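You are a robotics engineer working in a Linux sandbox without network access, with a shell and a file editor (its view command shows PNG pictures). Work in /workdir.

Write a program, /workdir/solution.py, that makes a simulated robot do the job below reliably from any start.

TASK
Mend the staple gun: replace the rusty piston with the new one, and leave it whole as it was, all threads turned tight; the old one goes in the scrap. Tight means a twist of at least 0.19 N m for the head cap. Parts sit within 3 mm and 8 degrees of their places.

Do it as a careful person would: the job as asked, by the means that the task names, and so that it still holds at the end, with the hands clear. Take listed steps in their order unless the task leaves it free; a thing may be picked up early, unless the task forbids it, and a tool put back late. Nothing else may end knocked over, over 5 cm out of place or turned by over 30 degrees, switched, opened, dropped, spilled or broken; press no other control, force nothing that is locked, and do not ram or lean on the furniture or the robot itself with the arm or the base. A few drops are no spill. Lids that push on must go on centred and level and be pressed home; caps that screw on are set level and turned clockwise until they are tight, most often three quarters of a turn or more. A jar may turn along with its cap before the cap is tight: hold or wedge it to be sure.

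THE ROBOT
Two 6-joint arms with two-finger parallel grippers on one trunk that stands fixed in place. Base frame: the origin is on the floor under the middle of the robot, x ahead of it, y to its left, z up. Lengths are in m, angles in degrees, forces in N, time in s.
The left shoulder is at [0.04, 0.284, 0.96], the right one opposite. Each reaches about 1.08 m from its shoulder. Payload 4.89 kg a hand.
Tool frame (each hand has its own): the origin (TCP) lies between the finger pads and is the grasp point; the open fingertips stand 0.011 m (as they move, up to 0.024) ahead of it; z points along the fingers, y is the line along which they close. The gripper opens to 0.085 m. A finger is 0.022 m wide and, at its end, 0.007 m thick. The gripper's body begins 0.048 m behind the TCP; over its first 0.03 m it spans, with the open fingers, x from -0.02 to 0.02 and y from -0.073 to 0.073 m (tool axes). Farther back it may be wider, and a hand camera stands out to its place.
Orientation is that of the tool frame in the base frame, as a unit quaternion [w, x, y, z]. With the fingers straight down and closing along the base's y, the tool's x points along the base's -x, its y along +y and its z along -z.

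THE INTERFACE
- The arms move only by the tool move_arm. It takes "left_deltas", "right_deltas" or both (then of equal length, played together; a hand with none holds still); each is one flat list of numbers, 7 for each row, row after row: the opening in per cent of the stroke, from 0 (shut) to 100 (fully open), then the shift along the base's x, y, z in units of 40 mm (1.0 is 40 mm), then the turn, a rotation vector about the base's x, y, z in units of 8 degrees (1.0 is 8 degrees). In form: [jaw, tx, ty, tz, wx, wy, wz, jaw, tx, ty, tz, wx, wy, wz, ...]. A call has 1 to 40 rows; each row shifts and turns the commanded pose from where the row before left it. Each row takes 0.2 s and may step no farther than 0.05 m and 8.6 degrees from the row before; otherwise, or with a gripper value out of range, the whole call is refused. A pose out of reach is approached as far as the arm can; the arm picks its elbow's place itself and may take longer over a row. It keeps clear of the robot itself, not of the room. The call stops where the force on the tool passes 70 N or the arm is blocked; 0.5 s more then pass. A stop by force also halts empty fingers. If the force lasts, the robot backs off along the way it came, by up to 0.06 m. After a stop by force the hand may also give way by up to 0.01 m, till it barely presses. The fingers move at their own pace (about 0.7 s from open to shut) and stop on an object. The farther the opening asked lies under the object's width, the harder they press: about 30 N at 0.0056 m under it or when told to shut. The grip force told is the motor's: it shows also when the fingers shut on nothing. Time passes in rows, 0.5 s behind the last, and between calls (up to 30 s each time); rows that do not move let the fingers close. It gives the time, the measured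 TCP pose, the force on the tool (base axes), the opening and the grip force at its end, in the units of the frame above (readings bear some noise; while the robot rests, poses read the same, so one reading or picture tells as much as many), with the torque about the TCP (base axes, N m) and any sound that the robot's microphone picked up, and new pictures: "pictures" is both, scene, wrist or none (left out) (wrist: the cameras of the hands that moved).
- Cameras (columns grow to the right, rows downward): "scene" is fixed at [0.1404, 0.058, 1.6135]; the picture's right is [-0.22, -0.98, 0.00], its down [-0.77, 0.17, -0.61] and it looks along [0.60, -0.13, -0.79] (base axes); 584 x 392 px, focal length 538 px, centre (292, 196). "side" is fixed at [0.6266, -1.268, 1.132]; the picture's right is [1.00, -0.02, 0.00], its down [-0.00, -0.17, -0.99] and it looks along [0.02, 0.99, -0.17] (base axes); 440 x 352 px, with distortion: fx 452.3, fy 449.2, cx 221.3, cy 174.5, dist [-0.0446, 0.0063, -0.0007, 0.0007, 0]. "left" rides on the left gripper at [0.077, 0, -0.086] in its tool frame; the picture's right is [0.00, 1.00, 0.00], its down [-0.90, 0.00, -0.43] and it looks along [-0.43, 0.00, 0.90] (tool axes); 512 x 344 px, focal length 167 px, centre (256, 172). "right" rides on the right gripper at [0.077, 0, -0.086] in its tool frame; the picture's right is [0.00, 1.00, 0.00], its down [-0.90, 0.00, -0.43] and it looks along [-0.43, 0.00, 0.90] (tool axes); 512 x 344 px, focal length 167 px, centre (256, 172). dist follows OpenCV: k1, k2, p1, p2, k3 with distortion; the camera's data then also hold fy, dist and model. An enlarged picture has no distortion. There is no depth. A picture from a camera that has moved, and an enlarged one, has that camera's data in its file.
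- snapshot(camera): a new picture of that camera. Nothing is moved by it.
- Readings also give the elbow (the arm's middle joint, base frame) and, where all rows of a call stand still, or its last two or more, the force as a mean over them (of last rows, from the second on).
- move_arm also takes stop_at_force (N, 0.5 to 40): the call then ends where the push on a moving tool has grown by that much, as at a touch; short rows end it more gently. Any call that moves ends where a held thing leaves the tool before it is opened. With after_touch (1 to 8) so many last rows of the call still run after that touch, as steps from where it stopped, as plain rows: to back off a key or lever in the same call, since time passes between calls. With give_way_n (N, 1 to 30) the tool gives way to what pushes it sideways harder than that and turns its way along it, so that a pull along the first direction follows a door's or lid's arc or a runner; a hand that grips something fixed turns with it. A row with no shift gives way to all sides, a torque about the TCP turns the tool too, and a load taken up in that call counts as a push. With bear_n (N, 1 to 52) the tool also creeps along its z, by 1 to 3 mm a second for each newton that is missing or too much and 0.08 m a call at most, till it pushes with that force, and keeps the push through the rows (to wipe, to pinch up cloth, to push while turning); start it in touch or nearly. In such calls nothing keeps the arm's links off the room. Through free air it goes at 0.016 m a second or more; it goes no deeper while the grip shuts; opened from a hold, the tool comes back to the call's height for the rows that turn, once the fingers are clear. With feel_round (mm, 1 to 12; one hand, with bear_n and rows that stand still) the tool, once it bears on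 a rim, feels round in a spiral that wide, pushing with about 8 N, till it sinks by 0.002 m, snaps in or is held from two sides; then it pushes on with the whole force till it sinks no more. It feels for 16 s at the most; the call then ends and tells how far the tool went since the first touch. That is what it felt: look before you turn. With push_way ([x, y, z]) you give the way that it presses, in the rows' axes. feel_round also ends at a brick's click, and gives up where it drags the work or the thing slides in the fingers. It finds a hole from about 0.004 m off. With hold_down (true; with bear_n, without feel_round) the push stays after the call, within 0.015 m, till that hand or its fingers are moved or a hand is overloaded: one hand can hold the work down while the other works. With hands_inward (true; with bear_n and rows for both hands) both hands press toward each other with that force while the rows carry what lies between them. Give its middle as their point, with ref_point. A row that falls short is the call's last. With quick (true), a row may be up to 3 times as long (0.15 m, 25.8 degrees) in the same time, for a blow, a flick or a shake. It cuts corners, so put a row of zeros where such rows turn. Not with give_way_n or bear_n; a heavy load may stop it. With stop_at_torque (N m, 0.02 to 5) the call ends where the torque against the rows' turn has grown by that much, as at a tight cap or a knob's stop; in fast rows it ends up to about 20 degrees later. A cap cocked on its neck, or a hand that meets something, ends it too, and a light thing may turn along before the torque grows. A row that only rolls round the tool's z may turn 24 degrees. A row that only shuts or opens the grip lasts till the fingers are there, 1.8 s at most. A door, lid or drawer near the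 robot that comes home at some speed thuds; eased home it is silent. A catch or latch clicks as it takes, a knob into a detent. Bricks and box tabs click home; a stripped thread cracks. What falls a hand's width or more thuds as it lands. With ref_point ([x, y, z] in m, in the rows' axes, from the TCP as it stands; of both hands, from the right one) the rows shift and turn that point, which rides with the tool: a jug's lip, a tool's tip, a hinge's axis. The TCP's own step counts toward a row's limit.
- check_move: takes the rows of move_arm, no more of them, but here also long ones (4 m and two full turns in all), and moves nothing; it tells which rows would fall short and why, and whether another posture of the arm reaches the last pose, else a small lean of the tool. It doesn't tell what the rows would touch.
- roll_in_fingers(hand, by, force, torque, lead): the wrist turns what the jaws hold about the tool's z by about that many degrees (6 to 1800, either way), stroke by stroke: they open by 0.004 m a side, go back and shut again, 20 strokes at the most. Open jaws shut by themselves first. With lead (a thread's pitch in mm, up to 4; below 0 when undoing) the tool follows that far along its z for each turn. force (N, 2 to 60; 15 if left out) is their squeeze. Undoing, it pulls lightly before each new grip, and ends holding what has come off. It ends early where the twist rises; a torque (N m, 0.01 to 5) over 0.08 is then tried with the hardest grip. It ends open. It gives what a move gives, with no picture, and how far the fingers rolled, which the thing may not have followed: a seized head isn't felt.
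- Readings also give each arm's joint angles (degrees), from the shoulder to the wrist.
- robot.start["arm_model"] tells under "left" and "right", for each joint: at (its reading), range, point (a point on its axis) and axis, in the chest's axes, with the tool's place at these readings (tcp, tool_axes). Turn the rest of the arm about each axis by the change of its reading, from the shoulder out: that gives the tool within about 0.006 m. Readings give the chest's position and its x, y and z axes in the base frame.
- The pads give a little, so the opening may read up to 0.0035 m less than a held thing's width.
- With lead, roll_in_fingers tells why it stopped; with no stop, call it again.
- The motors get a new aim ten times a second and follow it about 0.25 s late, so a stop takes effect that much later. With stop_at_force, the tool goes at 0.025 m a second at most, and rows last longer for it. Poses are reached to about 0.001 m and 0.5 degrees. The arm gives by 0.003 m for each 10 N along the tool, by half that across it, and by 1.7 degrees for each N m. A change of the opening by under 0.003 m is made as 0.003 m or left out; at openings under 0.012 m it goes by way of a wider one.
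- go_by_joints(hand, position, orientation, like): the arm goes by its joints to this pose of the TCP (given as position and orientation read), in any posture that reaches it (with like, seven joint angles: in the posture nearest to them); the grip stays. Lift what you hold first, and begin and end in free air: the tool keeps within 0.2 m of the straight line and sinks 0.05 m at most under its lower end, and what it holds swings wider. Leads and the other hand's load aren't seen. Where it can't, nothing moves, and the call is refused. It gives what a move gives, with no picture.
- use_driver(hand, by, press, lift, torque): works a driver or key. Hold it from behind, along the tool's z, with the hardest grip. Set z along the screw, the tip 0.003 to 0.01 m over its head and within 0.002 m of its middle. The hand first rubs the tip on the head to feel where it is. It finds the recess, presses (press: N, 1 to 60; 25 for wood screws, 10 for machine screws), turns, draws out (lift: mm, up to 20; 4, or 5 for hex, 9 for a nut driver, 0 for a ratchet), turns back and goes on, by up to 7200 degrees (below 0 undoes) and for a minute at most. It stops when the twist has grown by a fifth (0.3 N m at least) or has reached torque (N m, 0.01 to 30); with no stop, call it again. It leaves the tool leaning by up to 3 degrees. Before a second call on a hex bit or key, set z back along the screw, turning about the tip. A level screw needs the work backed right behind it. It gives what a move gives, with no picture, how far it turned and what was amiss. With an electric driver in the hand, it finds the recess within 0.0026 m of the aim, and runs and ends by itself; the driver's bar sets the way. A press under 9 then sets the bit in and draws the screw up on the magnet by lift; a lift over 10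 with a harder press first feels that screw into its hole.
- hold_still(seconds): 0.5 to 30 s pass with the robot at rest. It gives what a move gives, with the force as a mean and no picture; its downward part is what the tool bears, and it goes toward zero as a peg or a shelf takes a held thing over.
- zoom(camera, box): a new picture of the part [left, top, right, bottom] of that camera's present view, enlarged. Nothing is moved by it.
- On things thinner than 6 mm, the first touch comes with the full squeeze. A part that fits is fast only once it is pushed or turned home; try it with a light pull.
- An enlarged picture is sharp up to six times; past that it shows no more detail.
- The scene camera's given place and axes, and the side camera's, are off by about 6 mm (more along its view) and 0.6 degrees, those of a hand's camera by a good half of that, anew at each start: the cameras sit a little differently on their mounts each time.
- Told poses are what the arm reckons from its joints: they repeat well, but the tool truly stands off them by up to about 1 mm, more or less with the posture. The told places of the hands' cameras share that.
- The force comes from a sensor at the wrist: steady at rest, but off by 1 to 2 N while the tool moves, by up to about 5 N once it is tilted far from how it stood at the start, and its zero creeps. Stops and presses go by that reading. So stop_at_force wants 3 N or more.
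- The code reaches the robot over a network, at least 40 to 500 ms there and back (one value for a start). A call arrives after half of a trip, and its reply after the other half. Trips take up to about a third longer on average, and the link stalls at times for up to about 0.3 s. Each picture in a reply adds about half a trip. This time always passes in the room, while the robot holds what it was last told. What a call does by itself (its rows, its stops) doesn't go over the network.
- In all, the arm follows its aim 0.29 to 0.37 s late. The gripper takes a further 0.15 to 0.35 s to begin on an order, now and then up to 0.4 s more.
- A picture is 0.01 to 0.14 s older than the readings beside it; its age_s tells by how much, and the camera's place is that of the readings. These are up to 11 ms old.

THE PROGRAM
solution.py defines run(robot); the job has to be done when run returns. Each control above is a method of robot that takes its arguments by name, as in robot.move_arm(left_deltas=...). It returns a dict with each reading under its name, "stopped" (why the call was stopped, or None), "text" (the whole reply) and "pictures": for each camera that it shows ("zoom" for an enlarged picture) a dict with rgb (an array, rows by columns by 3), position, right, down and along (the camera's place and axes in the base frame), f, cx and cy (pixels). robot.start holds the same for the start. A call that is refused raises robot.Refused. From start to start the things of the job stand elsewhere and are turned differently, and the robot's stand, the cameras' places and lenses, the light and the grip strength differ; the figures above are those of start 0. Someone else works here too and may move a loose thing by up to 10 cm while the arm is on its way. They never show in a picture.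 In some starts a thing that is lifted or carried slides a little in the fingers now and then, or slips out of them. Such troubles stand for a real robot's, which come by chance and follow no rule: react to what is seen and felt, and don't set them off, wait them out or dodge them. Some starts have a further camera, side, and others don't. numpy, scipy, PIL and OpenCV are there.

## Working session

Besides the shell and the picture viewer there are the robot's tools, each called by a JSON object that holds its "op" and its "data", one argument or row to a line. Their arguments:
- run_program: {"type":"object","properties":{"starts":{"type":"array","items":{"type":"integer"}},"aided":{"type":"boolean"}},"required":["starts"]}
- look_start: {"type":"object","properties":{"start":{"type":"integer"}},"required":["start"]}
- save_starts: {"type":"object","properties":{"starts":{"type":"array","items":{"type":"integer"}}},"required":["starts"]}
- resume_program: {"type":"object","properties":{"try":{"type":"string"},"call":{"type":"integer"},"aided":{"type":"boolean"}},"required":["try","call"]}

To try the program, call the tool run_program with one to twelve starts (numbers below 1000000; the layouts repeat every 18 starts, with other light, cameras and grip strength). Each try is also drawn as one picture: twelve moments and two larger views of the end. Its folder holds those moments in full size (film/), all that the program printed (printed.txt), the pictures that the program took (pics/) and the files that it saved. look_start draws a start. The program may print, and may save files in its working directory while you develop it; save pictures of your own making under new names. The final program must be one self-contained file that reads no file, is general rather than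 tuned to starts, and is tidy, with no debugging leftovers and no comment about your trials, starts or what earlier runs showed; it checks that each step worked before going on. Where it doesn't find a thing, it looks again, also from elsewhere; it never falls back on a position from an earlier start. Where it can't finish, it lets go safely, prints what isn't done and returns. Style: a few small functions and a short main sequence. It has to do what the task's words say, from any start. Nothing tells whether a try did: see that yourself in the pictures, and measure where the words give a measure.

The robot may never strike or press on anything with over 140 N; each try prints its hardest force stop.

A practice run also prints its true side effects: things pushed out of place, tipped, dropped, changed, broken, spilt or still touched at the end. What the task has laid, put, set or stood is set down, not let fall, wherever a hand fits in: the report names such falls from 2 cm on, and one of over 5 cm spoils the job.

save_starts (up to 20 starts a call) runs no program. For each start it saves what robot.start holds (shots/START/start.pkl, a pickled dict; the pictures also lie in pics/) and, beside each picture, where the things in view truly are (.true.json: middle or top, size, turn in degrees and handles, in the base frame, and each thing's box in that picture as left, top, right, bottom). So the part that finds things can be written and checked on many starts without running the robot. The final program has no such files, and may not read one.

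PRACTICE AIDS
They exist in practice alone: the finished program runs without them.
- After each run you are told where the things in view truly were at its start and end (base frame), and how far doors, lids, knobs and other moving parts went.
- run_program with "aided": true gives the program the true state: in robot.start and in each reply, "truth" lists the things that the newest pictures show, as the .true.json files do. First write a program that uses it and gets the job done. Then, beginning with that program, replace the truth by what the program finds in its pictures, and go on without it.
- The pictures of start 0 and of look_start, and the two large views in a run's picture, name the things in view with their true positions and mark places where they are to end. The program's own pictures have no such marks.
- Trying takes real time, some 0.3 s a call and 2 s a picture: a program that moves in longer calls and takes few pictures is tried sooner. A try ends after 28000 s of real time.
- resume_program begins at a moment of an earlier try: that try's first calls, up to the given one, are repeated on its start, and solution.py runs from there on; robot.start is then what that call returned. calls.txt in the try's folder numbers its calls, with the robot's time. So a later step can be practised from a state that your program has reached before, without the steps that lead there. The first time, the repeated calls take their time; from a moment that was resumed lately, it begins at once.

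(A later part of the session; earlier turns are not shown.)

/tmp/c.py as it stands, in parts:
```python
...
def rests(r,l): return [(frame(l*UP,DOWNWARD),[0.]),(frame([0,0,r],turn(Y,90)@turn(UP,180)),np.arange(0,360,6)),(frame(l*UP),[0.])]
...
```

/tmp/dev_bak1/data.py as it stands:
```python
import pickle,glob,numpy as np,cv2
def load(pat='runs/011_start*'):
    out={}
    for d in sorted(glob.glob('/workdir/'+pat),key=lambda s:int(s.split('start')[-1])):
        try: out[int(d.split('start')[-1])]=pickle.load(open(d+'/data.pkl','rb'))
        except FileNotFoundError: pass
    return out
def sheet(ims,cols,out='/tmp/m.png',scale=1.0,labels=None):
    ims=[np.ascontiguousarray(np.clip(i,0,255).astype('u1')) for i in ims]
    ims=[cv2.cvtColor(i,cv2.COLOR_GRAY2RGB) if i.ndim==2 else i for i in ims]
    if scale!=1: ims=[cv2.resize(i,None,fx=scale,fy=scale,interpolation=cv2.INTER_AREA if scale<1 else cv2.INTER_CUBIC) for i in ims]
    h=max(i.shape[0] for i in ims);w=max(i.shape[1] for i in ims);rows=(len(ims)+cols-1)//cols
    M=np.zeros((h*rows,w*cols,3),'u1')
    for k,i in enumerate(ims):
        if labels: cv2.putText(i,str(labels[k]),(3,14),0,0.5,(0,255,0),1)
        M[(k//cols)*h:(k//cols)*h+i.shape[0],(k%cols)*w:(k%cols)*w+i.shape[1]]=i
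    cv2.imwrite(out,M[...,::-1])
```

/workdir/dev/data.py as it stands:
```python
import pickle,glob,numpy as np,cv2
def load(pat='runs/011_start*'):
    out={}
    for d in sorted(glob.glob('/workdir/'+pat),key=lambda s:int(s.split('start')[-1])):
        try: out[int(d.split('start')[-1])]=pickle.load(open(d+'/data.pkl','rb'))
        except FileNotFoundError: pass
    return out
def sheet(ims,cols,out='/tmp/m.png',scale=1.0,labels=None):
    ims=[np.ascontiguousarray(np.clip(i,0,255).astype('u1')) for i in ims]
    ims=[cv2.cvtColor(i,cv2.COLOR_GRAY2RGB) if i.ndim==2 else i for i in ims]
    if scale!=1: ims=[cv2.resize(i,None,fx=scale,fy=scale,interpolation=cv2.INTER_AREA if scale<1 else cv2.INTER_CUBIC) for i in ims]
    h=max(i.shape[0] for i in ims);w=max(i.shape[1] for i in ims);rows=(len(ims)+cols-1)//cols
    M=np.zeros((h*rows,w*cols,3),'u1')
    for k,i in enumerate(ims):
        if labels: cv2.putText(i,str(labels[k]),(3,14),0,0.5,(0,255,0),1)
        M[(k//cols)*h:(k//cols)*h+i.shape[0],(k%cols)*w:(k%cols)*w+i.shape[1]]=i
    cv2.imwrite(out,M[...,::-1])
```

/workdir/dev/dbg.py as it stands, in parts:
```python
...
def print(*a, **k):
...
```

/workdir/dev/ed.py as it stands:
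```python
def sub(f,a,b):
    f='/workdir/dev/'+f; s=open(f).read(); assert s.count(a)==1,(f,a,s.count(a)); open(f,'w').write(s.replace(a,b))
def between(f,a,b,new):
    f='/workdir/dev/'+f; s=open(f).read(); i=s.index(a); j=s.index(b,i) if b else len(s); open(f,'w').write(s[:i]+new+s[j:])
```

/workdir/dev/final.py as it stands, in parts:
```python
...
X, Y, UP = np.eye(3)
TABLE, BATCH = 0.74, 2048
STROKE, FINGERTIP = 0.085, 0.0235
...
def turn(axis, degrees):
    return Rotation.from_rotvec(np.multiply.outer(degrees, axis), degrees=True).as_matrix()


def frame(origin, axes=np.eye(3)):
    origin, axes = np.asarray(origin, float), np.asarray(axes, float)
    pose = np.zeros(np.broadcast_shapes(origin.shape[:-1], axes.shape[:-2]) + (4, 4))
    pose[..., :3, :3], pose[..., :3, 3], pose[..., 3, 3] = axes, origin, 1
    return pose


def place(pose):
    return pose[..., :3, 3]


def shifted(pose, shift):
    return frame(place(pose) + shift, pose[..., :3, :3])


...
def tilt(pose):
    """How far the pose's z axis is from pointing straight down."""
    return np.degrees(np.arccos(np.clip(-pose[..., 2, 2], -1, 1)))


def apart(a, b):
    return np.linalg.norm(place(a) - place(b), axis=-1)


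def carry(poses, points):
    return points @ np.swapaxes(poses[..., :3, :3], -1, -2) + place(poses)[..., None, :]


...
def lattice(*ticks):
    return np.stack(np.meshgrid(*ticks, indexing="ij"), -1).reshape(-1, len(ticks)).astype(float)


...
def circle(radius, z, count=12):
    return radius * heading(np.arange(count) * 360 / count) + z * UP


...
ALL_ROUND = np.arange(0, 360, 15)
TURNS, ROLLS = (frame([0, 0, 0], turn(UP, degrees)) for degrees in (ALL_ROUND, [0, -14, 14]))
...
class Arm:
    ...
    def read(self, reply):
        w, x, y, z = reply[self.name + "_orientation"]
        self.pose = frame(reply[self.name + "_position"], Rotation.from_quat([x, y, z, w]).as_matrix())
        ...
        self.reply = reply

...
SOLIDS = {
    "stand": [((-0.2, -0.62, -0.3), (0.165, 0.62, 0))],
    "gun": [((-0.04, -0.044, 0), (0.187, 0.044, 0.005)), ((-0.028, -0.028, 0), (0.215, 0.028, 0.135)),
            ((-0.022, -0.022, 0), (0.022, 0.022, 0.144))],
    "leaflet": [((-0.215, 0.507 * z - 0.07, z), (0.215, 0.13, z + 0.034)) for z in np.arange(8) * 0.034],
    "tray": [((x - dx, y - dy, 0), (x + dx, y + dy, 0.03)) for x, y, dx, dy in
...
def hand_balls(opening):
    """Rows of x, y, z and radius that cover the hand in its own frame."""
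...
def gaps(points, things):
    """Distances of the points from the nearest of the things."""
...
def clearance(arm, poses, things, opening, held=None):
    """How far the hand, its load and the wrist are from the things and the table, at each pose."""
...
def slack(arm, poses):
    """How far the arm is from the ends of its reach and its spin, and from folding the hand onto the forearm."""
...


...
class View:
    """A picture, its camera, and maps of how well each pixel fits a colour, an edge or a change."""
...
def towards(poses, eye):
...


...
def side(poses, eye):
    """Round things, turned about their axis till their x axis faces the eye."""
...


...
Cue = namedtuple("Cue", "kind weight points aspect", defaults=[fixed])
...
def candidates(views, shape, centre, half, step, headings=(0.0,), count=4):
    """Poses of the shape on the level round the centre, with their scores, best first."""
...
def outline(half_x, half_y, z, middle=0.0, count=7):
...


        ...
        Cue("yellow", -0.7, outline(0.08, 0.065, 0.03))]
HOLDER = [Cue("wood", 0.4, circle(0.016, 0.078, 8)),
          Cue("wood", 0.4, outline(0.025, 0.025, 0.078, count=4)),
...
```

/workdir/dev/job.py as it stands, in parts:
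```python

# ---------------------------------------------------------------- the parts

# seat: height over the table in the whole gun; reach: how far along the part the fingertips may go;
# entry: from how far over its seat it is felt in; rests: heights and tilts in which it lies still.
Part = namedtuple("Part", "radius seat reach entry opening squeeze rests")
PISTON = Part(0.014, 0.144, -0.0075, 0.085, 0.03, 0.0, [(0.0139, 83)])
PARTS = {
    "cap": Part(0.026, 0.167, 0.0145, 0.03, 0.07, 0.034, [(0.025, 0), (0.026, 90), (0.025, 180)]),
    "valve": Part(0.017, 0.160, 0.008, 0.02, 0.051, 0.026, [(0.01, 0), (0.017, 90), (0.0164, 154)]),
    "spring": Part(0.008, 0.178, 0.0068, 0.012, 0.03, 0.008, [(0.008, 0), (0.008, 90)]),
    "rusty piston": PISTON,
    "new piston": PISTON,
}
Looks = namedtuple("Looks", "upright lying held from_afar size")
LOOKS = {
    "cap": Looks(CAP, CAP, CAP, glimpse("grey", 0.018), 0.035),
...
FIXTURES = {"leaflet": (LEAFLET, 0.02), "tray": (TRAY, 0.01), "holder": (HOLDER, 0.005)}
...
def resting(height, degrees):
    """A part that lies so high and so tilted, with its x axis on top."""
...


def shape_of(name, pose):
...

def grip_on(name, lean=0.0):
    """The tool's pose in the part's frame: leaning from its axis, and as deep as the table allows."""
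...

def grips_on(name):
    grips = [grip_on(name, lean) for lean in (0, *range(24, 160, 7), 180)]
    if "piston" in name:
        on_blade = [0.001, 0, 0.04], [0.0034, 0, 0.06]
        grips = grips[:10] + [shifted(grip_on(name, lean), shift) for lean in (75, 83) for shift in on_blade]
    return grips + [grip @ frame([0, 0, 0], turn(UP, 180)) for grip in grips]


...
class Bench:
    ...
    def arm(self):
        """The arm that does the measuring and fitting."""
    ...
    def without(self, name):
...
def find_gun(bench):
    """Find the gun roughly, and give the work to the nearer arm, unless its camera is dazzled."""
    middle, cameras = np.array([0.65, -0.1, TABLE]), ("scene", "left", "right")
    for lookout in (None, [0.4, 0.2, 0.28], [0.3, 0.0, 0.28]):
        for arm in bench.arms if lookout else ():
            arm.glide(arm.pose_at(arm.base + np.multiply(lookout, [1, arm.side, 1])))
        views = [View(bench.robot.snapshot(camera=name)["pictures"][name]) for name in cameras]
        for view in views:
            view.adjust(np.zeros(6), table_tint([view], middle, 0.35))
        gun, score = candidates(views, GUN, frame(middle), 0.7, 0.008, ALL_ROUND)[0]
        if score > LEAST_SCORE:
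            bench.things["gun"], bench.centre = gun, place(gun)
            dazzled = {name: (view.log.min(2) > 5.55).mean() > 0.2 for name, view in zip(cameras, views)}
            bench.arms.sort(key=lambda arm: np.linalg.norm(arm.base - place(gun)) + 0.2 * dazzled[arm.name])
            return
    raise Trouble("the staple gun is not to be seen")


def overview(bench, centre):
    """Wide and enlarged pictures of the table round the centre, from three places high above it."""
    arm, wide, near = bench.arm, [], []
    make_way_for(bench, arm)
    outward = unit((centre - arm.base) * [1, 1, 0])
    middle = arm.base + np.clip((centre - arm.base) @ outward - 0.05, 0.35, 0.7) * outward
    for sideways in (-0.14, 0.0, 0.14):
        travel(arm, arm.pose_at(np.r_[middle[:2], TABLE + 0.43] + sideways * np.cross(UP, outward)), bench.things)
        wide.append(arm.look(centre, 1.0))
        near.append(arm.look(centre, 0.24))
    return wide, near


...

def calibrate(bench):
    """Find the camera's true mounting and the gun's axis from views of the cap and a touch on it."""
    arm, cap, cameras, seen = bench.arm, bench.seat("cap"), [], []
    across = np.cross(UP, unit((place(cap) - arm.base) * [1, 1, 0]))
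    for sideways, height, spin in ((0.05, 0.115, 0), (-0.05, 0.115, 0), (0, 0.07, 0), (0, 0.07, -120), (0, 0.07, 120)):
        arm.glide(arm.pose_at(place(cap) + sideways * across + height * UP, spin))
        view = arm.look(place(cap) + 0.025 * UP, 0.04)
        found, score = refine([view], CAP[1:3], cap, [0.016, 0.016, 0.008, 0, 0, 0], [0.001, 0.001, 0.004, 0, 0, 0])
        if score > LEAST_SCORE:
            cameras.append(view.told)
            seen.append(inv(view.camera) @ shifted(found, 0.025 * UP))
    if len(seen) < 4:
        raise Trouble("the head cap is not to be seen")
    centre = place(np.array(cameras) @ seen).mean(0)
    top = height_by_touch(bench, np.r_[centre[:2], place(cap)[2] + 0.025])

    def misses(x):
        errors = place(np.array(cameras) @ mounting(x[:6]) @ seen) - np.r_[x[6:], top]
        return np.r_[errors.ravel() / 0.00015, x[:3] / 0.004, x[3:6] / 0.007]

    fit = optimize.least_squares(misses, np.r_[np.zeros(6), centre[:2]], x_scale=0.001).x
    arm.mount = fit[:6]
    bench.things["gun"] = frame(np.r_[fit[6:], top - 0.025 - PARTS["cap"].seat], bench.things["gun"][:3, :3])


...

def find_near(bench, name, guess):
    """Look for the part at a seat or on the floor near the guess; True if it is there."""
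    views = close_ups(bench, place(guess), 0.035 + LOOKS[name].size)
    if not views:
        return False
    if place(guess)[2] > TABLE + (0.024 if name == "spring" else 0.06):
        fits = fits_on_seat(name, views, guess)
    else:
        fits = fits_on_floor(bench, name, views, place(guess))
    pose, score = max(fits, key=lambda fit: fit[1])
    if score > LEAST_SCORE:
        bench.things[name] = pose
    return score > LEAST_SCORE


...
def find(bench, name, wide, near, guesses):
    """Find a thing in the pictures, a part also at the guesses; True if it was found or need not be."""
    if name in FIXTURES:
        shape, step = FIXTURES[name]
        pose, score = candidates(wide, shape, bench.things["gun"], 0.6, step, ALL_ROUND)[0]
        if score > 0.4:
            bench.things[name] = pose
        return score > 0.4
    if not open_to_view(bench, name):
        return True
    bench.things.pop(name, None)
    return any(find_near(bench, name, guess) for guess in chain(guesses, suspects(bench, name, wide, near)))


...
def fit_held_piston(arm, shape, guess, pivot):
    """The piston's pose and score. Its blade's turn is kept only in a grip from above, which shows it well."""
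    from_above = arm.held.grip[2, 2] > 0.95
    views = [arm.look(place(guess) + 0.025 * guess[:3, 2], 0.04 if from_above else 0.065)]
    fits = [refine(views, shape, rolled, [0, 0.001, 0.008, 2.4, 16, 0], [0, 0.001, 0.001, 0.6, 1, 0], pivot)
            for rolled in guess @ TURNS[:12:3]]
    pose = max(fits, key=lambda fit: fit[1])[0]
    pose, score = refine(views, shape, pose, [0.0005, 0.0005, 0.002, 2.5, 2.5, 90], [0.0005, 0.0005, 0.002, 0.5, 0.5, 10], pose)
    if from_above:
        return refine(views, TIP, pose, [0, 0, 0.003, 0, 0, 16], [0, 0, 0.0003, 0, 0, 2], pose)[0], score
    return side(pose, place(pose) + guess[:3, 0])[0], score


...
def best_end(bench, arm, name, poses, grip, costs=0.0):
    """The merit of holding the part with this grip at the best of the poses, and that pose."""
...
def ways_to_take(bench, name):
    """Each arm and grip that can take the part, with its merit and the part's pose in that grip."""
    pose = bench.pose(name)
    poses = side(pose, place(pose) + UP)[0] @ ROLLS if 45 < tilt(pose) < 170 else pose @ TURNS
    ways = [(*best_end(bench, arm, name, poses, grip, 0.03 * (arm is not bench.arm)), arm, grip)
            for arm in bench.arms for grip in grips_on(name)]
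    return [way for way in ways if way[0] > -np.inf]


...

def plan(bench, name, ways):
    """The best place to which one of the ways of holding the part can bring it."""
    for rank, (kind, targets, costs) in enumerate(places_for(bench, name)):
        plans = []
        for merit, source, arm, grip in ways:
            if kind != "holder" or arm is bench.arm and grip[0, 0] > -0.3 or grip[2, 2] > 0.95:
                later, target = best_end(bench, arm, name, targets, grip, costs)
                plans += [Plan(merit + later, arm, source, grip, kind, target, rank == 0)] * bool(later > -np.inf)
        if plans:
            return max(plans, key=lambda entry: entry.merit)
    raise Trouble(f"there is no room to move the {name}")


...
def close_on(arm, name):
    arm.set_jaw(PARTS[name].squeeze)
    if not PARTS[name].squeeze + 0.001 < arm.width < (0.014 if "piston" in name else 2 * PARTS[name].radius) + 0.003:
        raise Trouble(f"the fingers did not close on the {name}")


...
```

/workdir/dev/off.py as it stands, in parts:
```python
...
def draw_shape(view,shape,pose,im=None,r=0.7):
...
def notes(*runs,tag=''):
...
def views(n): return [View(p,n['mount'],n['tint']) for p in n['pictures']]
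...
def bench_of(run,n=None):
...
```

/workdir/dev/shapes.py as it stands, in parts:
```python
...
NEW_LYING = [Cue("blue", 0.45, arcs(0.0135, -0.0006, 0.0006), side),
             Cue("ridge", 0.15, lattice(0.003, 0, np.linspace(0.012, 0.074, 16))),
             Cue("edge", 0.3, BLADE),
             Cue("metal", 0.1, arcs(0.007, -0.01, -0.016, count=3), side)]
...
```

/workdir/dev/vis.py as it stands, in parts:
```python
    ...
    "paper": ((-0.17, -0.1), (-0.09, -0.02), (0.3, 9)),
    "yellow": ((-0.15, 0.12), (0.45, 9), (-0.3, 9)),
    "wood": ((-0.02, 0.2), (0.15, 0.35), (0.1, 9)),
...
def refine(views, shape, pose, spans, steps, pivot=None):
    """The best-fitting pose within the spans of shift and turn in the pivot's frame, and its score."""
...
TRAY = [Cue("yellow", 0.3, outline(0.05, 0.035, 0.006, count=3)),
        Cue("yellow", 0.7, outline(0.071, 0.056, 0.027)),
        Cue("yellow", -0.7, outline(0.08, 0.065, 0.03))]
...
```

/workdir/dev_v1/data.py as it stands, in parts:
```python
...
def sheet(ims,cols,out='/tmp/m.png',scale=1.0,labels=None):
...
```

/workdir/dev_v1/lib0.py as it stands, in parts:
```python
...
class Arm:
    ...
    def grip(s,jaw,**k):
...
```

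```bash
cd /workdir && python3 - <<'E'
exec(open('/workdir/dev/ed.py').read())
sub('job.py','''[0, 0.001, 0.008, 2.4, 16, 0], [0, 0.001, 0.001, 0.6, 1, 0], pivot)
            for rolled in guess @ TURNS[:12:3]]''','''[0, 0.001, 0.008, 2.5, 16, 0], [0, 0.0005, 0.001, 0.5, 1, 0], pivot)
            for rolled in guess @ TURNS[:1 if from_above else 12:3]]''')
between('shapes.py','HOLDER = ','HOLE = ','''HOLDER = [Cue("wood", 0.4, np.r_[circle(0.022, 0.078, 8), circle(0.022, 0.03, 4)]),
          Cue("wood", 0.5, outline(0.025, 0.025, 0.078, count=4)),
          Cue("wood", -0.5, outline(0.032, 0.032, 0.078, count=4)),
          Cue("dark", 0.2, circle(0.002, 0.078, 4))]
''')
E
./mk final; cat > /tmp/t2.py <<'E'
exec(open('/workdir/dev/off.py').read())
out=[]; last=None
for n in notes('02[67]_*','034_*',tag='overview'):
    if len(n['pictures'])<6 or n['run']=='034:14' or n['run']==last and n['n']>200: continue
    last=n['run']
    c=notes(n['run'].replace(':','_start'),tag='calibrate')[0]
    V=[View(p,c['mount'],c['tint']) for p in n['pictures'][::2]]; row=[]
    first=notes(n['run'].replace(':','_start'),tag='find_near')[0]['things']
    for k,(s,st) in FIXTURES.items():
        C=candidates(V,s,c['things']['gun'],0.6,st,ALL_ROUND,8)
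        row+=[C[0][1],max([q for p,q in C if apart(p,C[0][0])>0.15],default=0),apart(C[0][0],first[k])]
    out.append(row)
    if min(row[::3])<0.5 or max(row[2::3])>0.012: print(n['run'],n['n'],np.round(row,2))
print(len(out),np.percentile(out,[0,10,50,100],axis=0).round(3))
E
python3 /tmp/t2.py
```

```text
026:51 156 [0.61 0.36 0.01 0.59 0.   0.   0.42 0.   0.91]
026:51 165 [0.61 0.57 0.07 0.59 0.   0.01 0.5  0.37 0.  ]
027:1004 113 [0.64 0.36 0.01 0.81 0.   0.   0.42 0.31 0.  ]
027:1010 10 [0.75 0.37 0.   0.47 0.   0.   1.02 0.38 0.  ]
034:1001 127 [0.84 0.46 0.   0.83 0.   0.   0.47 0.   0.  ]
034:1002 96 [0.66 0.41 0.   0.56 0.   0.   0.4  0.28 0.  ]
034:1002 133 [0.49 0.24 0.01 0.36 0.   0.   0.37 0.16 0.04]
034:1002 162 [0.6  0.37 0.   0.56 0.   0.   0.35 0.33 0.  ]
034:1010 13 [0.74 0.37 0.   0.44 0.   0.   0.94 0.4  0.  ]
034:1010 101 [0.74 0.37 0.   0.46 0.   0.   0.52 0.4  0.  ]
034:1010 192 [0.53 0.36 0.   0.37 0.   0.   0.99 0.38 0.  ]
63 [[0.49  0.243 0.    0.363 0.    0.    0.352 0.    0.   ]
 [0.611 0.361 0.    0.557 0.    0.    0.506 0.    0.   ]
 [0.751 0.436 0.001 0.722 0.    0.    0.972 0.368 0.   ]
 [0.912 0.617 0.067 0.936 0.    0.005 1.062 0.447 0.912]]Traceback (most recent call last):
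  File "<stdin>", line 5, in <module>
  File "<string>", line 4, in between
ValueError: substring not found
```

```bash
cd /workdir && python3 - <<'E'
exec(open('/workdir/dev/ed.py').read())
between('vis.py','HOLDER = ','HOLE = ','''HOLDER = [Cue("wood", 0.4, np.r_[circle(0.022, 0.078, 8), circle(0.022, 0.03, 4)]),
          Cue("wood", 0.5, outline(0.025, 0.025, 0.078, count=4)),
          Cue("wood", -0.5, outline(0.032, 0.032, 0.078, count=4)),
          Cue("dark", 0.2, circle(0.002, 0.078, 4))]
''')
E
./mk final; python3 /tmp/t2.py; python3 - <<'E'
exec(open('/workdir/dev/off.py').read())
ims=[]
for run,k in (('034_start1010',13),('034_start1002',96)):
    n=[n for n in notes(run,tag='overview') if n['n']==k][0]; ims+=[p['rgb'] for p in n['pictures'][::2]]
sheet(ims,3,scale=0.8)
E
```

```text
026:51 156 [0.61 0.36 0.01 0.59 0.   0.   0.44 0.4  0.  ]
026:51 165 [0.61 0.57 0.07 0.59 0.   0.01 0.77 0.3  0.  ]
027:1010 10 [0.75 0.37 0.   0.47 0.   0.   1.01 0.37 0.  ]
034:1002 133 [0.49 0.24 0.01 0.36 0.   0.   0.33 0.15 0.  ]
034:1002 162 [0.6  0.37 0.   0.56 0.   0.   0.49 0.32 0.  ]
034:1010 13 [0.74 0.37 0.   0.44 0.   0.   0.89 0.31 0.  ]
034:1010 101 [0.74 0.37 0.   0.46 0.   0.   0.76 0.32 0.  ]
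034:1010 192 [0.53 0.36 0.   0.37 0.   0.   0.97 0.29 0.  ]
63 [[0.49  0.243 0.    0.363 0.    0.    0.333 0.    0.   ]
 [0.611 0.361 0.    0.557 0.    0.    0.707 0.    0.   ]
 [0.751 0.436 0.001 0.722 0.    0.    0.951 0.345 0.   ]
 [0.912 0.617 0.067 0.936 0.    0.005 1.04  0.464 0.004]]
```

View /tmp/m.png

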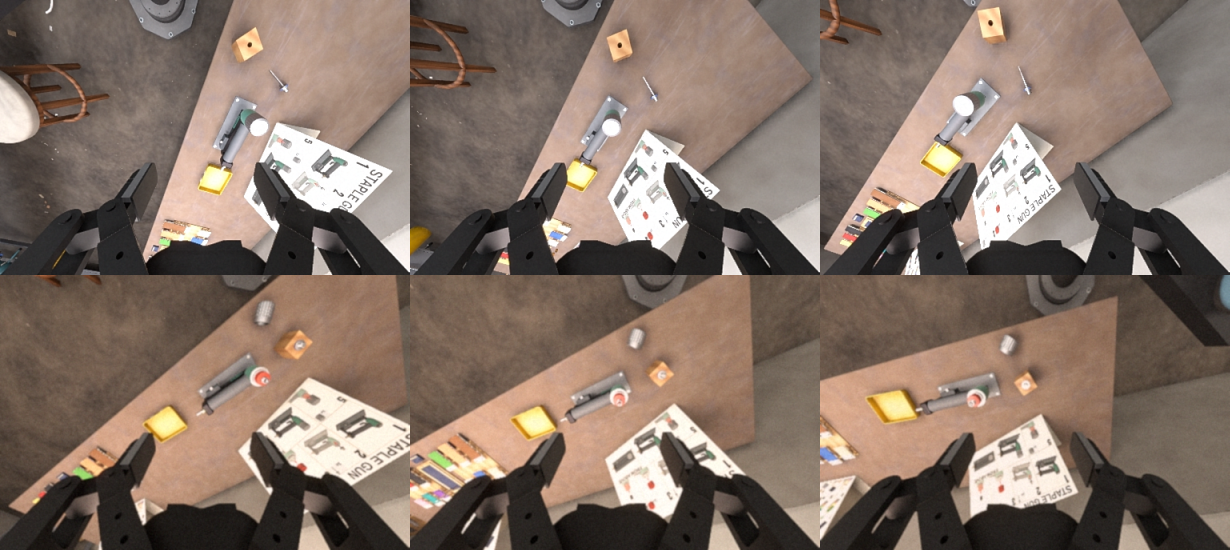

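```bash
cd /workdir && python3 - <<'E'
exec(open('/workdir/dev/ed.py').read())
sub('vis.py','"yellow": ((-0.15, 0.12), (0.45, 9)','"yellow": ((-0.18, 0.12), (0.33, 9)')
sub('job.py','''        shape, step = FIXTURES[name]
        pose, score = candidates(wide, shape, bench.things["gun"], 0.6, step, ALL_ROUND)[0]
        if score > 0.4:
            bench.things[name] = pose
        return score > 0.4
''','''        shape, step = FIXTURES[name]
        around, half, least = (name, 0.14, 0.3) if name in bench.things else ("gun", 0.6, 0.4)
        pose, score = candidates(wide, shape, bench.things[around], half, step, ALL_ROUND)[0]
        if score > least:
            bench.things[name] = pose
        return score > least
''')
E
./mk; python3 /tmp/t2.py; python3 - <<'E'
exec(open('/workdir/dev/off.py').read())
out=[]
for n in notes('02[3-7]_*','034_*',tag='confirm tray'):
    f=n['fits'][-1]; p,s=refine(views(n),TRAY,f[2],[0.024,0.024,0,0,0,0],[0.003]*6); out.append([f[1],s,apart(p,f[2])])
print(np.percentile(out,[0,10,50,100],axis=0).round(3))
E
```

```text
026:51 156 [0.61 0.36 0.01 0.58 0.   0.   0.44 0.4  0.  ]
026:51 165 [0.61 0.57 0.07 0.58 0.   0.   0.77 0.3  0.  ]
034:1002 133 [0.49 0.24 0.01 0.48 0.   0.   0.33 0.15 0.  ]
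034:1002 162 [0.6  0.37 0.   0.71 0.   0.   0.49 0.32 0.  ]
63 [[0.49  0.243 0.    0.475 0.    0.    0.333 0.    0.   ]
 [0.611 0.361 0.    0.599 0.    0.    0.707 0.    0.   ]
 [0.751 0.436 0.001 0.742 0.    0.001 0.951 0.345 0.   ]
 [0.912 0.617 0.067 0.89  0.    0.008 1.04  0.464 0.004]]
[[0.602 0.57  0.003]
 [0.649 0.743 0.003]
 [0.794 0.791 0.006]
 [0.87  0.884 0.015]]
```

{"op": "run_program", "data": {
  "starts": [14,204,1001,1002,1010,1012,1013,1014,1015,1016],
  "aided": true
}}

```text
start 14: the program ran to its end; ended at 666 s after 289 calls; force stops 0; side effects: none; picture: runs/036_start14/film.png
truly, at the start (base frame, m): new piston middle [0.754, 0.11, 0.75], turned 71.0 degrees; head cap middle [0.72, -0.001, 0.907], turned -45.0 degrees; scrap top [0.952, -0.26, 0.744], turned -48.0 degrees; piston holder middle [0.597, 0.047, 0.779], turned -65.0 degrees
truly, at the end (base frame, m): new piston middle [0.72, -0.002, 0.855], turned -46.0 degrees; head cap middle [0.72, -0.001, 0.907], turned 75.0 degrees; rusty piston middle [0.965, -0.262, 0.754], turned 73.0 degrees; scrap top [0.952, -0.26, 0.744], turned -48.0 degrees
116 the rusty piston is not where it was expected; 158 the new piston slipped out of the fingers

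start 204: the program ran to its end; ended at 417 s after 189 calls; force stops 0; side effects: none; picture: runs/036_start204/film.png
truly, at the start (base frame, m): new piston middle [0.666, 0.235, 0.75], turned 122.0 degrees; head cap middle [0.649, 0.14, 0.907], turned -45.0 degrees; scrap top [0.86, -0.124, 0.744], turned -21.0 degrees; piston holder middle [0.473, 0.163, 0.779], turned -46.0 degrees
truly, at the end (base frame, m): new piston middle [0.649, 0.14, 0.855], turned 134.0 degrees; head cap middle [0.649, 0.14, 0.907], turned 80.0 degrees; rusty piston middle [0.873, -0.114, 0.754], turned 93.0 degrees; scrap top [0.86, -0.124, 0.744], turned -21.0 degrees

start 1001: the program ran to its end; ended at 491 s after 231 calls; force stops 0; side effects: none; picture: runs/036_start1001/film.png
truly, at the start (base frame, m): new piston middle [0.573, -0.128, 0.75], turned 89.0 degrees; head cap middle [0.558, -0.31, 0.907], turned -90.0 degrees; scrap top [0.533, -0.663, 0.744], turned -120.0 degrees; piston holder middle [0.466, -0.222, 0.779], turned -121.0 degrees; scrap tray middle [0.533, -0.663, 0.755], turned -120.0 degrees
truly, at the end (base frame, m): new piston middle [0.558, -0.31, 0.855], turned -90.0 degrees; head cap middle [0.558, -0.31, 0.907], turned 54.0 degrees; rusty piston middle [0.519, -0.663, 0.754], turned 131.0 degrees; scrap top [0.533, -0.663, 0.744], turned -120.0 degrees
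44 the new piston slipped out of the fingers

start 1002: the program ran to its end; ended at 593 s after 260 calls; force stops 0; side effects: none; picture: runs/036_start1002/film.png
truly, at the start (base frame, m): new piston middle [0.595, -0.083, 0.75], turned 81.0 degrees; head cap middle [0.684, -0.037, 0.907], turned -45.0 degrees; scrap top [0.952, -0.319, 0.744], turned -48.0 degrees; piston holder middle [0.589, 0.075, 0.779], turned -24.0 degrees
truly, at the end (base frame, m): new piston middle [0.684, -0.037, 0.855], turned -46.0 degrees; head cap middle [0.684, -0.037, 0.907], turned -156.0 degrees; rusty piston middle [0.945, -0.332, 0.753], turned 154.0 degrees; scrap top [0.952, -0.319, 0.744], turned -48.0 degrees
89 the cap slipped out of the fingers

start 1010: the program ran to its end; ended at 626 s after 262 calls; force stops 0; side effects: none; picture: runs/036_start1010/film.png
truly, at the start (base frame, m): new piston middle [0.67, 0.285, 0.75], turned 113.0 degrees; head cap middle [0.72, 0.14, 0.907], turned -45.0 degrees; scrap top [0.989, -0.082, 0.744], turned -45.0 degrees; piston holder middle [0.532, 0.201, 0.779], turned -83.0 degrees
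truly, at the end (base frame, m): new piston middle [0.72, 0.14, 0.855], turned -45.0 degrees; head cap middle [0.72, 0.14, 0.907], turned 75.0 degrees; rusty piston middle [1.001, -0.08, 0.754], turned 76.0 degrees; scrap top [0.989, -0.082, 0.744], turned -45.0 degrees
99 the valve slipped out of the fingers

start 1012: the program ran to its end; ended at 611 s after 284 calls; force stops 0; side effects: none; picture: runs/036_start1012/film.png
truly, at the start (base frame, m): new piston middle [0.672, -0.125, 0.753], turned -99.0 degrees; head cap middle [0.649, -0.001, 0.907], turned -45.0 degrees; scrap top [0.815, -0.23, 0.744], turned -57.0 degrees; piston holder middle [0.602, 0.187, 0.779], turned -77.0 degrees
truly, at the end (base frame, m): new piston middle [0.649, -0.002, 0.855], turned -45.0 degrees; head cap middle [0.649, -0.001, 0.907], turned 99.0 degrees; rusty piston middle [0.797, -0.226, 0.754], turned -159.0 degrees; scrap top [0.815, -0.23, 0.744], turned -57.0 degrees
40 the new piston is not where it was expected; 143 the new piston slipped out of the fingers

start 1013: the program ran to its end; ended at 589 s after 262 calls; force stops 0; side effects: none; picture: runs/036_start1013/film.png
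truly, at the start (base frame, m): new piston middle [0.454, 0.097, 0.75], turned 42.0 degrees; head cap middle [0.649, -0.001, 0.907], turned -45.0 degrees; scrap top [0.867, -0.255, 0.744], turned -43.0 degrees; piston holder middle [0.484, 0.128, 0.779], turned -15.0 degrees
truly, at the end (base frame, m): new piston middle [0.65, -0.002, 0.855], turned -46.0 degrees; head valve middle [0.624, 0.09, 0.757], turned 51.0 degrees; valve spring middle [0.584, 0.224, 0.748], turned 141.0 degrees; head cap middle [0.499, 0.008, 0.765], turned 17.0 degrees; rusty piston middle [0.865, -0.236, 0.754], turned -167.0 degrees; scrap top [0.868, -0.255, 0.744], turned -43.0 degrees
128 the valve slipped out of the fingers; 160 there is no room to move the valve; 185 there is no room to move the valve; 210 there is no room to move the valve; 235 there is no room to move the valve; 260 there is no room to move the valve; 260  the valve is

start 1014: the program ran to its end; ended at 544 s after 249 calls; force stops 0; side effects: none; picture: runs/036_start1014/film.png
truly, at the start (base frame, m): new piston middle [0.666, 0.235, 0.75], turned 122.0 degrees; head cap middle [0.649, 0.14, 0.907], turned -45.0 degrees; scrap top [0.86, -0.124, 0.744], turned -21.0 degrees; piston holder middle [0.473, 0.163, 0.779], turned -46.0 degrees
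truly, at the end (base frame, m): new piston middle [0.649, 0.14, 0.855], turned 134.0 degrees; head cap middle [0.649, 0.14, 0.907], turned -172.0 degrees; rusty piston middle [0.875, -0.115, 0.754], turned 93.0 degrees; scrap top [0.86, -0.124, 0.744], turned -21.0 degrees
155 the cap slipped out of the fingers

start 1015: the program ran to its end; ended at 215 s after 144 calls; force stops 0; side effects: none; picture: runs/036_start1015/film.png
truly, at the start (base frame, m): new piston middle [0.508, 0.193, 0.75], turned -20.0 degrees; head cap middle [0.408, 0.19, 0.907], turned -90.0 degrees; scrap top [0.419, -0.198, 0.744], turned -65.0 degrees
truly, at the end (base frame, m): new piston middle [0.506, 0.198, 0.75], turned -18.0 degrees; head cap middle [0.408, 0.19, 0.907], turned -90.0 degrees; scrap top [0.419, -0.198, 0.744], turned -65.0 degrees; brown swatch middle [0.373, -0.58, 0.756], turned -90.0 degrees
44 the new piston slipped out of the fingers; 68 there is no room to move the new piston; 86 there is no room to move the new piston; 104 there is no room to move the new piston; 122 there is no room to move the new piston; 140 there is no room to move the new

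start 1016: the program ran to its end; ended at 228 s after 143 calls; force stops 0; side effects: none; picture: runs/036_start1016/film.png
truly, at the start (base frame, m): new piston middle [0.719, -0.133, 0.75], turned 165.0 degrees; head cap middle [0.72, -0.001, 0.907], turned -45.0 degrees; scrap top [0.89, -0.257, 0.744], turned -68.0 degrees; piston holder middle [0.53, 0.075, 0.779], turned -73.0 degrees
truly, at the end (base frame, m): new piston middle [0.74, -0.143, 0.749], turned -57.0 degrees; head cap middle [0.72, -0.001, 0.907], turned -45.0 degrees; scrap top [0.89, -0.257, 0.744], turned -68.0 degrees
44 the new piston slipped out of the fingers; 68 there is no room to move the new piston; 86 there is no room to move the new piston; 104 there is no room to move the new piston; 122 there is no room to move the new piston; 140 there is no room to move the new
```

```bash
cd /workdir && cat > /tmp/t.py <<'E'
exec(open('/workdir/dev/off.py').read())
ims=[];L=[]
for run,name,k in (('036_start1013','valve',160),('036_start1015','new piston',68),('036_start1016','new piston',68)):
    n=[n for n in notes(run,tag=f'find_near {name} True') if n['n']<=k][-1]; v=views(n)[0]
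    ims.append(draw_shape(v,shape_of(name,n['pose']),n['pose']));L.append(run)
    b=bench_of(run,k); b.things.update([x for x in notes(run,tag='trouble') if x['n']<=k][-1]['things'])
    pose=b.things[name]; g=b.things['gun']
    print(run,'in gun frame',towards(g,place(pose)).round(3),'axis',(g[:3,:3].T@pose[:3,2]).round(2),'leaflet frame',towards(b.things['leaflet'],place(pose)).round(3),'ways',[(w[2].name,round(180-tilt(w[3])),round(w[0],3)) for w in ways_to_take(b,name)])
for run,k in (('036_start1013',160),('036_start1015',68),('036_start1016',68)):
    n=[n for n in notes(run,tag='overview') if n['n']<=k][-1]; ims.append(n['pictures'][3]['rgb']);L.append('')
for n in notes('036_start1012'):
    if n['n']<=40 and 'piston' in n['tag']:
        ims.append(draw_shape(views(n)[0],NEW_LYING,n['fits'][-1][0] if n['pose'] is None else n['pose']));L.append(n['tag']); print(n['tag'],[round(f[1],2) for f in n['fits']],n['truth']['new piston'])
sheet(ims,3,scale=0.8,labels=L)
E
python3 /tmp/t.py
```

```text
036_start1013 in gun frame [-0.079  0.044  0.017] axis [0.99 0.14 0.  ] leaflet frame [-0.172 -0.082  0.017] ways []
036_start1015 in gun frame [0.019 0.088 0.014] axis [-0.94  0.31 -0.12] leaflet frame [ 0.016 -0.207  0.014] ways []
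036_start1016 in gun frame [ 0.103 -0.057  0.014] axis [ 0.45 -0.88 -0.12] leaflet frame [ 0.097 -0.248  0.014] ways []
find_near new piston True [np.float64(0.92), np.float64(0.92), np.float64(0.94)] {'name': 'new piston', 'centre': [0.672, -0.125, 0.753], 'size': [0.027, 0.027, 0.098], 'yaw': -99.0, 'tilt': 89, 'foot_top_z': [0.739, 0.768]}
confirm new piston [np.float64(0.11)] {'name': 'new piston', 'centre': [0.591, -0.111, 0.75], 'size': [0.027, 0.027, 0.098], 'yaw': -97.0, 'tilt': 83, 'foot_top_z': [0.728, 0.772]}
```

View /tmp/m.png

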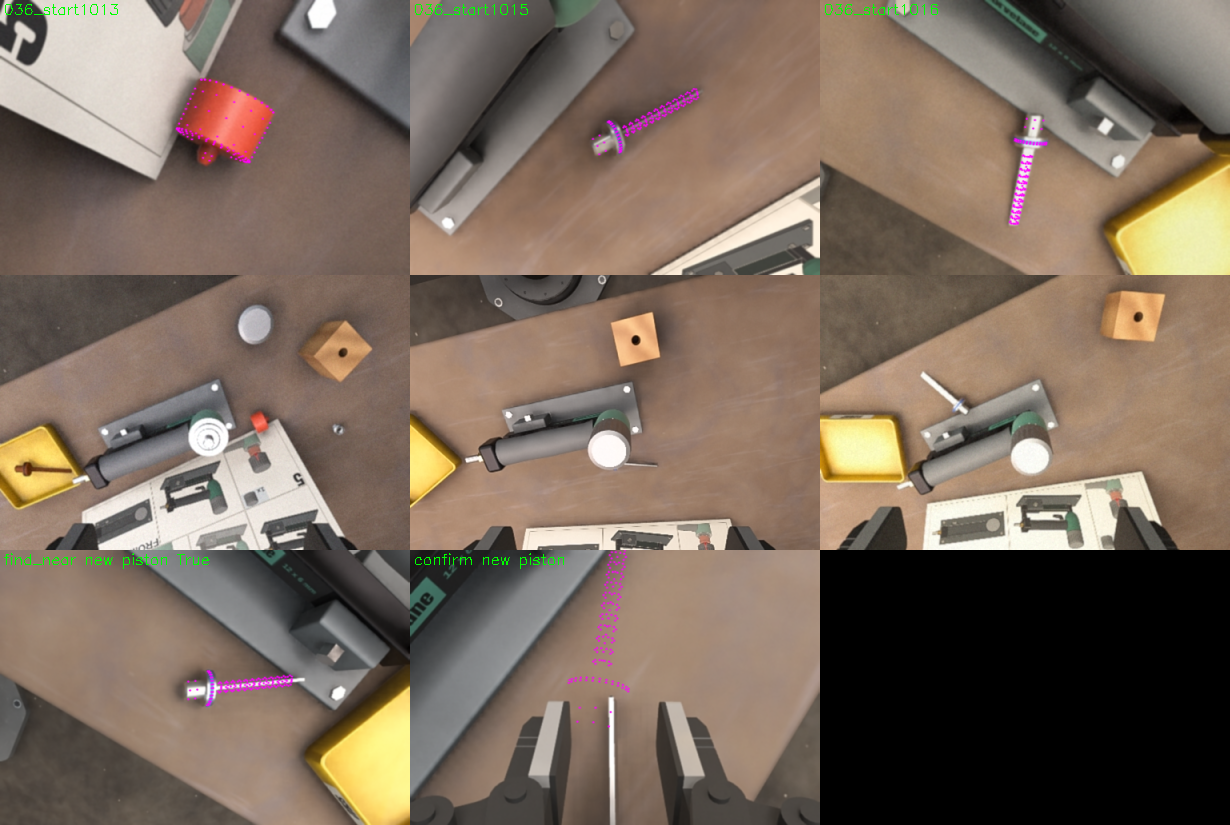

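```bash
cd /workdir && cat > /tmp/t.py <<'E'
exec(open('/workdir/dev/off.py').read())
for run,name,k in (('036_start1015','new piston',68),('036_start1016','new piston',68)):
    b=bench_of(run,k); b.things.update([x for x in notes(run,tag='trouble') if x['n']<=k][-1]['things'])
    pose=b.things[name]; poses=side(pose, place(pose) + UP)[0] @ ROLLS; print(run,place(pose),b.arm.name)
    for g in grips_on(name):
        T=poses@g
        if tilt(T[0])<12:
            f=lambda th:np.min([clearance(b.arm,shifted(T,h*UP),th,0.03) for h in (0,.03,.06,.1)],0)
            print('lean %.0f'%(180-tilt(g)),'flip' if g[1,1]<0 else '','z%.3f'%g[2,3],'tip %.4f'%(carry(T[0],hand_balls(0.03)[8:,:3])[:,2].min()-TABLE),'slack',slack(b.arm,T).round(3),'gun',f({'gun':b.things['gun']}).round(3),'rest',f({k:v for k,v in b.without(name).items() if k!='gun'}).round(3))
E
python3 /tmp/t.py | cut -c1-150
```

```text
036_start1015 [0.4961 0.1714 0.7544] left
lean 73  z-0.025 tip 0.0071 slack [0.117 0.114 0.119] gun [ 0.    -0.021  0.   ] rest [ 0.    -0.012  0.009]
lean 80  z-0.022 tip 0.0082 slack [0.142 0.141 0.141] gun [ 0.    -0.016  0.   ] rest [ 0.    -0.024  0.008]
lean 75  z0.016 tip 0.0035 slack [0.124 0.126 0.122] gun [ 0.    -0.007 -0.001] rest [ 0.    -0.023 -0.001]
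lean 75  z0.036 tip 0.0035 slack [0.124 0.128 0.12 ] gun [ 0.    -0.002 -0.002] rest [ 0.    -0.019 -0.002]
lean 83  z0.019 tip 0.0049 slack [0.152 0.158 0.146] gun [ 0.    -0.002 -0.   ] rest [ 0.    -0.016 -0.   ]
lean 83  z0.039 tip 0.0048 slack [0.152 0.16  0.145] gun [ 0. -0. -0.] rest [ 0.002 -0.01  -0.   ]
lean 73 flip z-0.025 tip 0.0071 slack [0.117 0.114 0.119] gun [-0.002 -0.022  0.   ] rest [ 0.    -0.012  0.009]
lean 80 flip z-0.022 tip 0.0082 slack [0.142 0.141 0.141] gun [ 0.    -0.021  0.   ] rest [ 0.    -0.024  0.008]
lean 75 flip z0.016 tip 0.0035 slack [0.124 0.126 0.122] gun [ 0.    -0.01  -0.001] rest [ 0.    -0.023 -0.001]
lean 75 flip z0.036 tip 0.0035 slack [0.124 0.128 0.12 ] gun [ 0.    -0.004 -0.002] rest [ 0.    -0.019 -0.002]
lean 83 flip z0.019 tip 0.0049 slack [0.152 0.158 0.146] gun [ 0.    -0.008 -0.   ] rest [ 0.    -0.016 -0.   ]
lean 83 flip z0.039 tip 0.0048 slack [0.152 0.16  0.145] gun [ 0.    -0.002 -0.   ] rest [ 0.002 -0.01  -0.   ]
036_start1016 [ 0.7502 -0.1156  0.7543] right
lean 73  z-0.025 tip 0.0070 slack [0.115 0.067 0.095] gun [-0.035 -0.039 -0.036] rest [ 0.013  0.011 -0.022]
lean 80  z-0.022 tip 0.0081 slack [0.139 0.089 0.114] gun [-0.031 -0.037 -0.025] rest [ 0.02   0.022 -0.005]
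lean 75  z0.016 tip 0.0034 slack [0.129 0.1   0.101] gun [-0.025 -0.025 -0.021] rest [ 0.034 -0.002 -0.002]
lean 75  z0.036 tip 0.0034 slack [0.129 0.113 0.102] gun [-0.014 -0.025 -0.003] rest [ 0.039 -0.002 -0.002]
lean 83  z0.019 tip 0.0048 slack [0.152 0.125 0.124] gun [-0.017 -0.025 -0.005] rest [ 0.042 -0.    -0.   ]
lean 83  z0.039 tip 0.0047 slack [0.152 0.137 0.125] gun [ 0.001 -0.012 -0.   ] rest [ 0.037 -0.    -0.   ]
lean 73 flip z-0.025 tip 0.0070 slack [0.115 0.067 0.095] gun [-0.035 -0.039 -0.036] rest [ 0.008  0.011 -0.022]
lean 80 flip z-0.022 tip 0.0081 slack [0.139 0.089 0.114] gun [-0.031 -0.037 -0.025] rest [ 0.006  0.022 -0.018]
lean 75 flip z0.016 tip 0.0034 slack [0.129 0.1   0.101] gun [-0.025 -0.025 -0.025] rest [ 0.017 -0.002 -0.003]
lean 75 flip z0.036 tip 0.0034 slack [0.129 0.113 0.102] gun [-0.025 -0.025 -0.025] rest [ 0.026 -0.002 -0.002]
lean 83 flip z0.019 tip 0.0048 slack [0.152 0.125 0.124] gun [-0.025 -0.025 -0.025] rest [ 0.025 -0.    -0.   ]
lean 83 flip z0.039 tip 0.0047 slack [0.152 0.137 0.125] gun [-0.025 -0.025 -0.02 ] rest [ 0.034 -0.    -0.   ]
```

```bash
cd /workdir && python3 - <<'E'
exec(open('/workdir/dev/ed.py').read())
between('job.py','# seat: height','Looks = ','''# seat: height over the table in the whole gun; reach: how far along the part the fingertips may go;
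# entry: from how far over its seat it is felt in; pinch: where the fingertips go to hold it by its
# end faces; rests: heights and tilts in which it lies still.
Part = namedtuple("Part", "radius seat reach entry opening squeeze pinch rests")
PISTON = Part(0.014, 0.144, -0.0075, 0.085, 0.03, 0.0, (0.0078, 0, 0), [(0.0139, 83)])
PARTS = {
    "cap": Part(0.026, 0.167, 0.0145, 0.03, 0.07, 0.034, (-0.012, 0, 0), [(0.025, 0), (0.026, 90), (0.025, 180)]),
    "valve": Part(0.017, 0.160, 0.008, 0.02, 0.051, 0.026, (-0.006, 0, -0.008), [(0.01, 0), (0.017, 90), (0.0164, 154)]),
    "spring": Part(0.008, 0.178, 0.0068, 0.012, 0.03, 0.008, (-0.002, 0, 0), [(0.008, 0), (0.008, 90)]),
    "rusty piston": PISTON,
    "new piston": PISTON,
}
''')
between('job.py','def grips_on','# -------','''def blade_grips(*leans):
    """Grips on the blade of a lying piston, with the fingertips just over the table."""
    axes = turn(Y, -np.array(leans, float))
    tips = lattice(0, 0, [0.04, 0.06, 0.072]) @ np.array([X, Y, [0.12, 0, 1]]) - 0.0105 * X
    lifts = 0.011 * abs(np.cos(np.radians(np.add(leans, 7))))
    return [frame(tip + lift * X - FINGERTIP * axis[:, 2], axis) for tip in tips for axis, lift in zip(axes, lifts)]


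def grips_on(name):
    """The usual grips on the part, and then those that do for moving it out of a tight spot."""
    usual = [grip_on(name, lean) for lean in (0, *range(24, 160, 7), 180)]
    by_ends = frame(PARTS[name].pinch, np.stack([Y, -UP, -X], 1)) @ frame(-FINGERTIP * UP)
    awkward = list(TURNS[[0, 2, -2]] @ by_ends)
    if "piston" in name:
        usual, awkward = usual[:10] + blade_grips(75, 83)[:4], awkward + blade_grips(55, 68, 83, 98, 110, 125)
    return [np.concatenate([grips, grips @ TURNS[12]]) for grips in (usual, awkward)]


''')
between('job.py','    ways = [(*best_end','Plan = ','''    for grips in grips_on(name):
        ways = [(*best_end(bench, arm, name, poses, grip, 0.03 * (arm is not bench.arm)), arm, grip)
                for arm in bench.arms for grip in grips]
        if ways := [way for way in ways if way[0] > -np.inf]:
            break
    return ways


''')
sub('job.py','''            if kind != "holder" or arm is bench.arm and grip[0, 0] > -0.3 or grip[2, 2] > 0.95:
''','''            if suits(kind, grip, arm is bench.arm):
''')
sub('job.py','''def plan(bench''','''def suits(kind, grip, is_calibrated):
    """Whether the grip lets the camera check the part as closely as the kind of place needs."""
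    by_head = abs(grip[2, 1]) < 0.5 and grip[2, 3] < 0
    return kind == "table" or by_head and (kind == "tray" or is_calibrated and grip[0, 0] > -0.3 or grip[2, 2] > 0.95)


def plan(bench''')
sub('job.py','(0.014 if "piston" in name else 2 * PARTS[name].radius) + 0.003','(0.014 if "piston" in name else 2 * PARTS[name].radius) + 0.004')
E
./mk; cat > /tmp/t.py <<'E'
exec(open('/workdir/dev/off.py').read())
r=resting(0.0139,83)@np.eye(4)
for g in blade_grips(55,75,83,110,125)[5:10]: print('%.4f'%carry(r@g,hand_balls(0.03)[8:,:3])[:,2].min(),round(float(tilt(r@g))),end='; ')
print()
for run,name,k in (('036_start1013','valve',160),('036_start1015','new piston',68),('036_start1016','new piston',68)):
    b=bench_of(run,k); b.things.update([x for x in notes(run,tag='trouble') if x['n']<=k][-1]['things'])
    w=ways_to_take(b,name); print(run,len(w),max([x[0] for x in w],default=None))
    if w: p=plan(b,name,w); print('  ',p.arm.name,p.kind,place(p.target),round(tilt(p.target)),p.is_final)
rng=np.random.default_rng(0); from collections import Counter; C=Counter(); bad=[]
for k in range(18):
    run=[r for r in sorted(glob.glob('/workdir/runs/0[23][2-7]_start*')) if int(r.split('start')[-1])%18==k and glob.os.path.exists(r+'/notes.pkl')][-1].split('/')[-1]
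    b=bench_of(run,notes(run,tag='find_near new piston True')[0]['n']); base={q:v for q,v in b.things.items() if q not in PARTS}
    for name,rest in [('new piston',0)]*8+[('valve',1)]*3+[('valve',0),('cap',1),('cap',0),('spring',1),('spring',0)]:
        while 1:
            at=carry(base['gun'],np.array([[rng.uniform(-.2,.2),rng.uniform(-.14,.2),0]]))[0]
            pose=frame(at,turn(UP,rng.uniform(0,360)))@resting(*PARTS[name].rests[rest])
            pts=carry(pose,np.concatenate([lattice(*np.linspace(l,h,3).T) for l,h in SOLIDS[name]]))
            if gaps(pts,base).min()>0: break
        b.things=dict(base); b.things[name]=pose; w=ways_to_take(b,name)
        tier=0 if not w else 1 if any(np.allclose(w[0][3],g) for g in grips_on(name)[0]) else 2
        C[name,rest,tier]+=1
        if not w: bad.append((k,name,rest,towards(base['gun'],at)[:2].round(2).tolist(),(base['gun'][:3,:3].T@pose[:3,2])[:2].round(1).tolist(),round(float(towards(base['leaflet'],at)[1]),2)))
print(sorted(C.items())); print(*bad,sep='\n')
E
time python3 /tmp/t.py
```

```text
0.0033 28; 0.0033 8; 0.0033 0; 0.0033 27; 0.0033 42; 
036_start1013 0 None
036_start1015 4 0.012313700310496814
   left table [0.4631 0.3261 0.7544] 83 False
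036_start1016 2 0.013942954758724741
   right table [0.5816 0.216  0.7543] 83 False
[(('cap', 0, 1), 18), (('cap', 1, 1), 18), (('new piston', 0, 0), 1), (('new piston', 0, 1), 136), (('new piston', 0, 2), 7), (('spring', 0, 1), 18), (('spring', 1, 0), 2), (('spring', 1, 1), 14), (('spring', 1, 2), 2), (('valve', 0, 0), 1), (('valve', 0, 1), 17), (('valve', 1, 0), 1), (('valve', 1, 1), 49), (('valve', 1, 2), 4)]
(1, 'valve', 1, [0.06, 0.17], [-0.4, 0.9], -0.09)
(5, 'spring', 1, [-0.15, 0.07], [-0.8, 0.6], -0.05)
(7, 'new piston', 0, [0.03, -0.07], [1.0, 0.1], -0.37)
(8, 'valve', 0, [0.18, 0.07], [-0.0, 0.0], -0.1)
(9, 'spring', 1, [0.1, -0.07], [-0.5, 0.9], -0.23)
real	0m52.473s
user	0m51.761s
sys	0m0.665s
```

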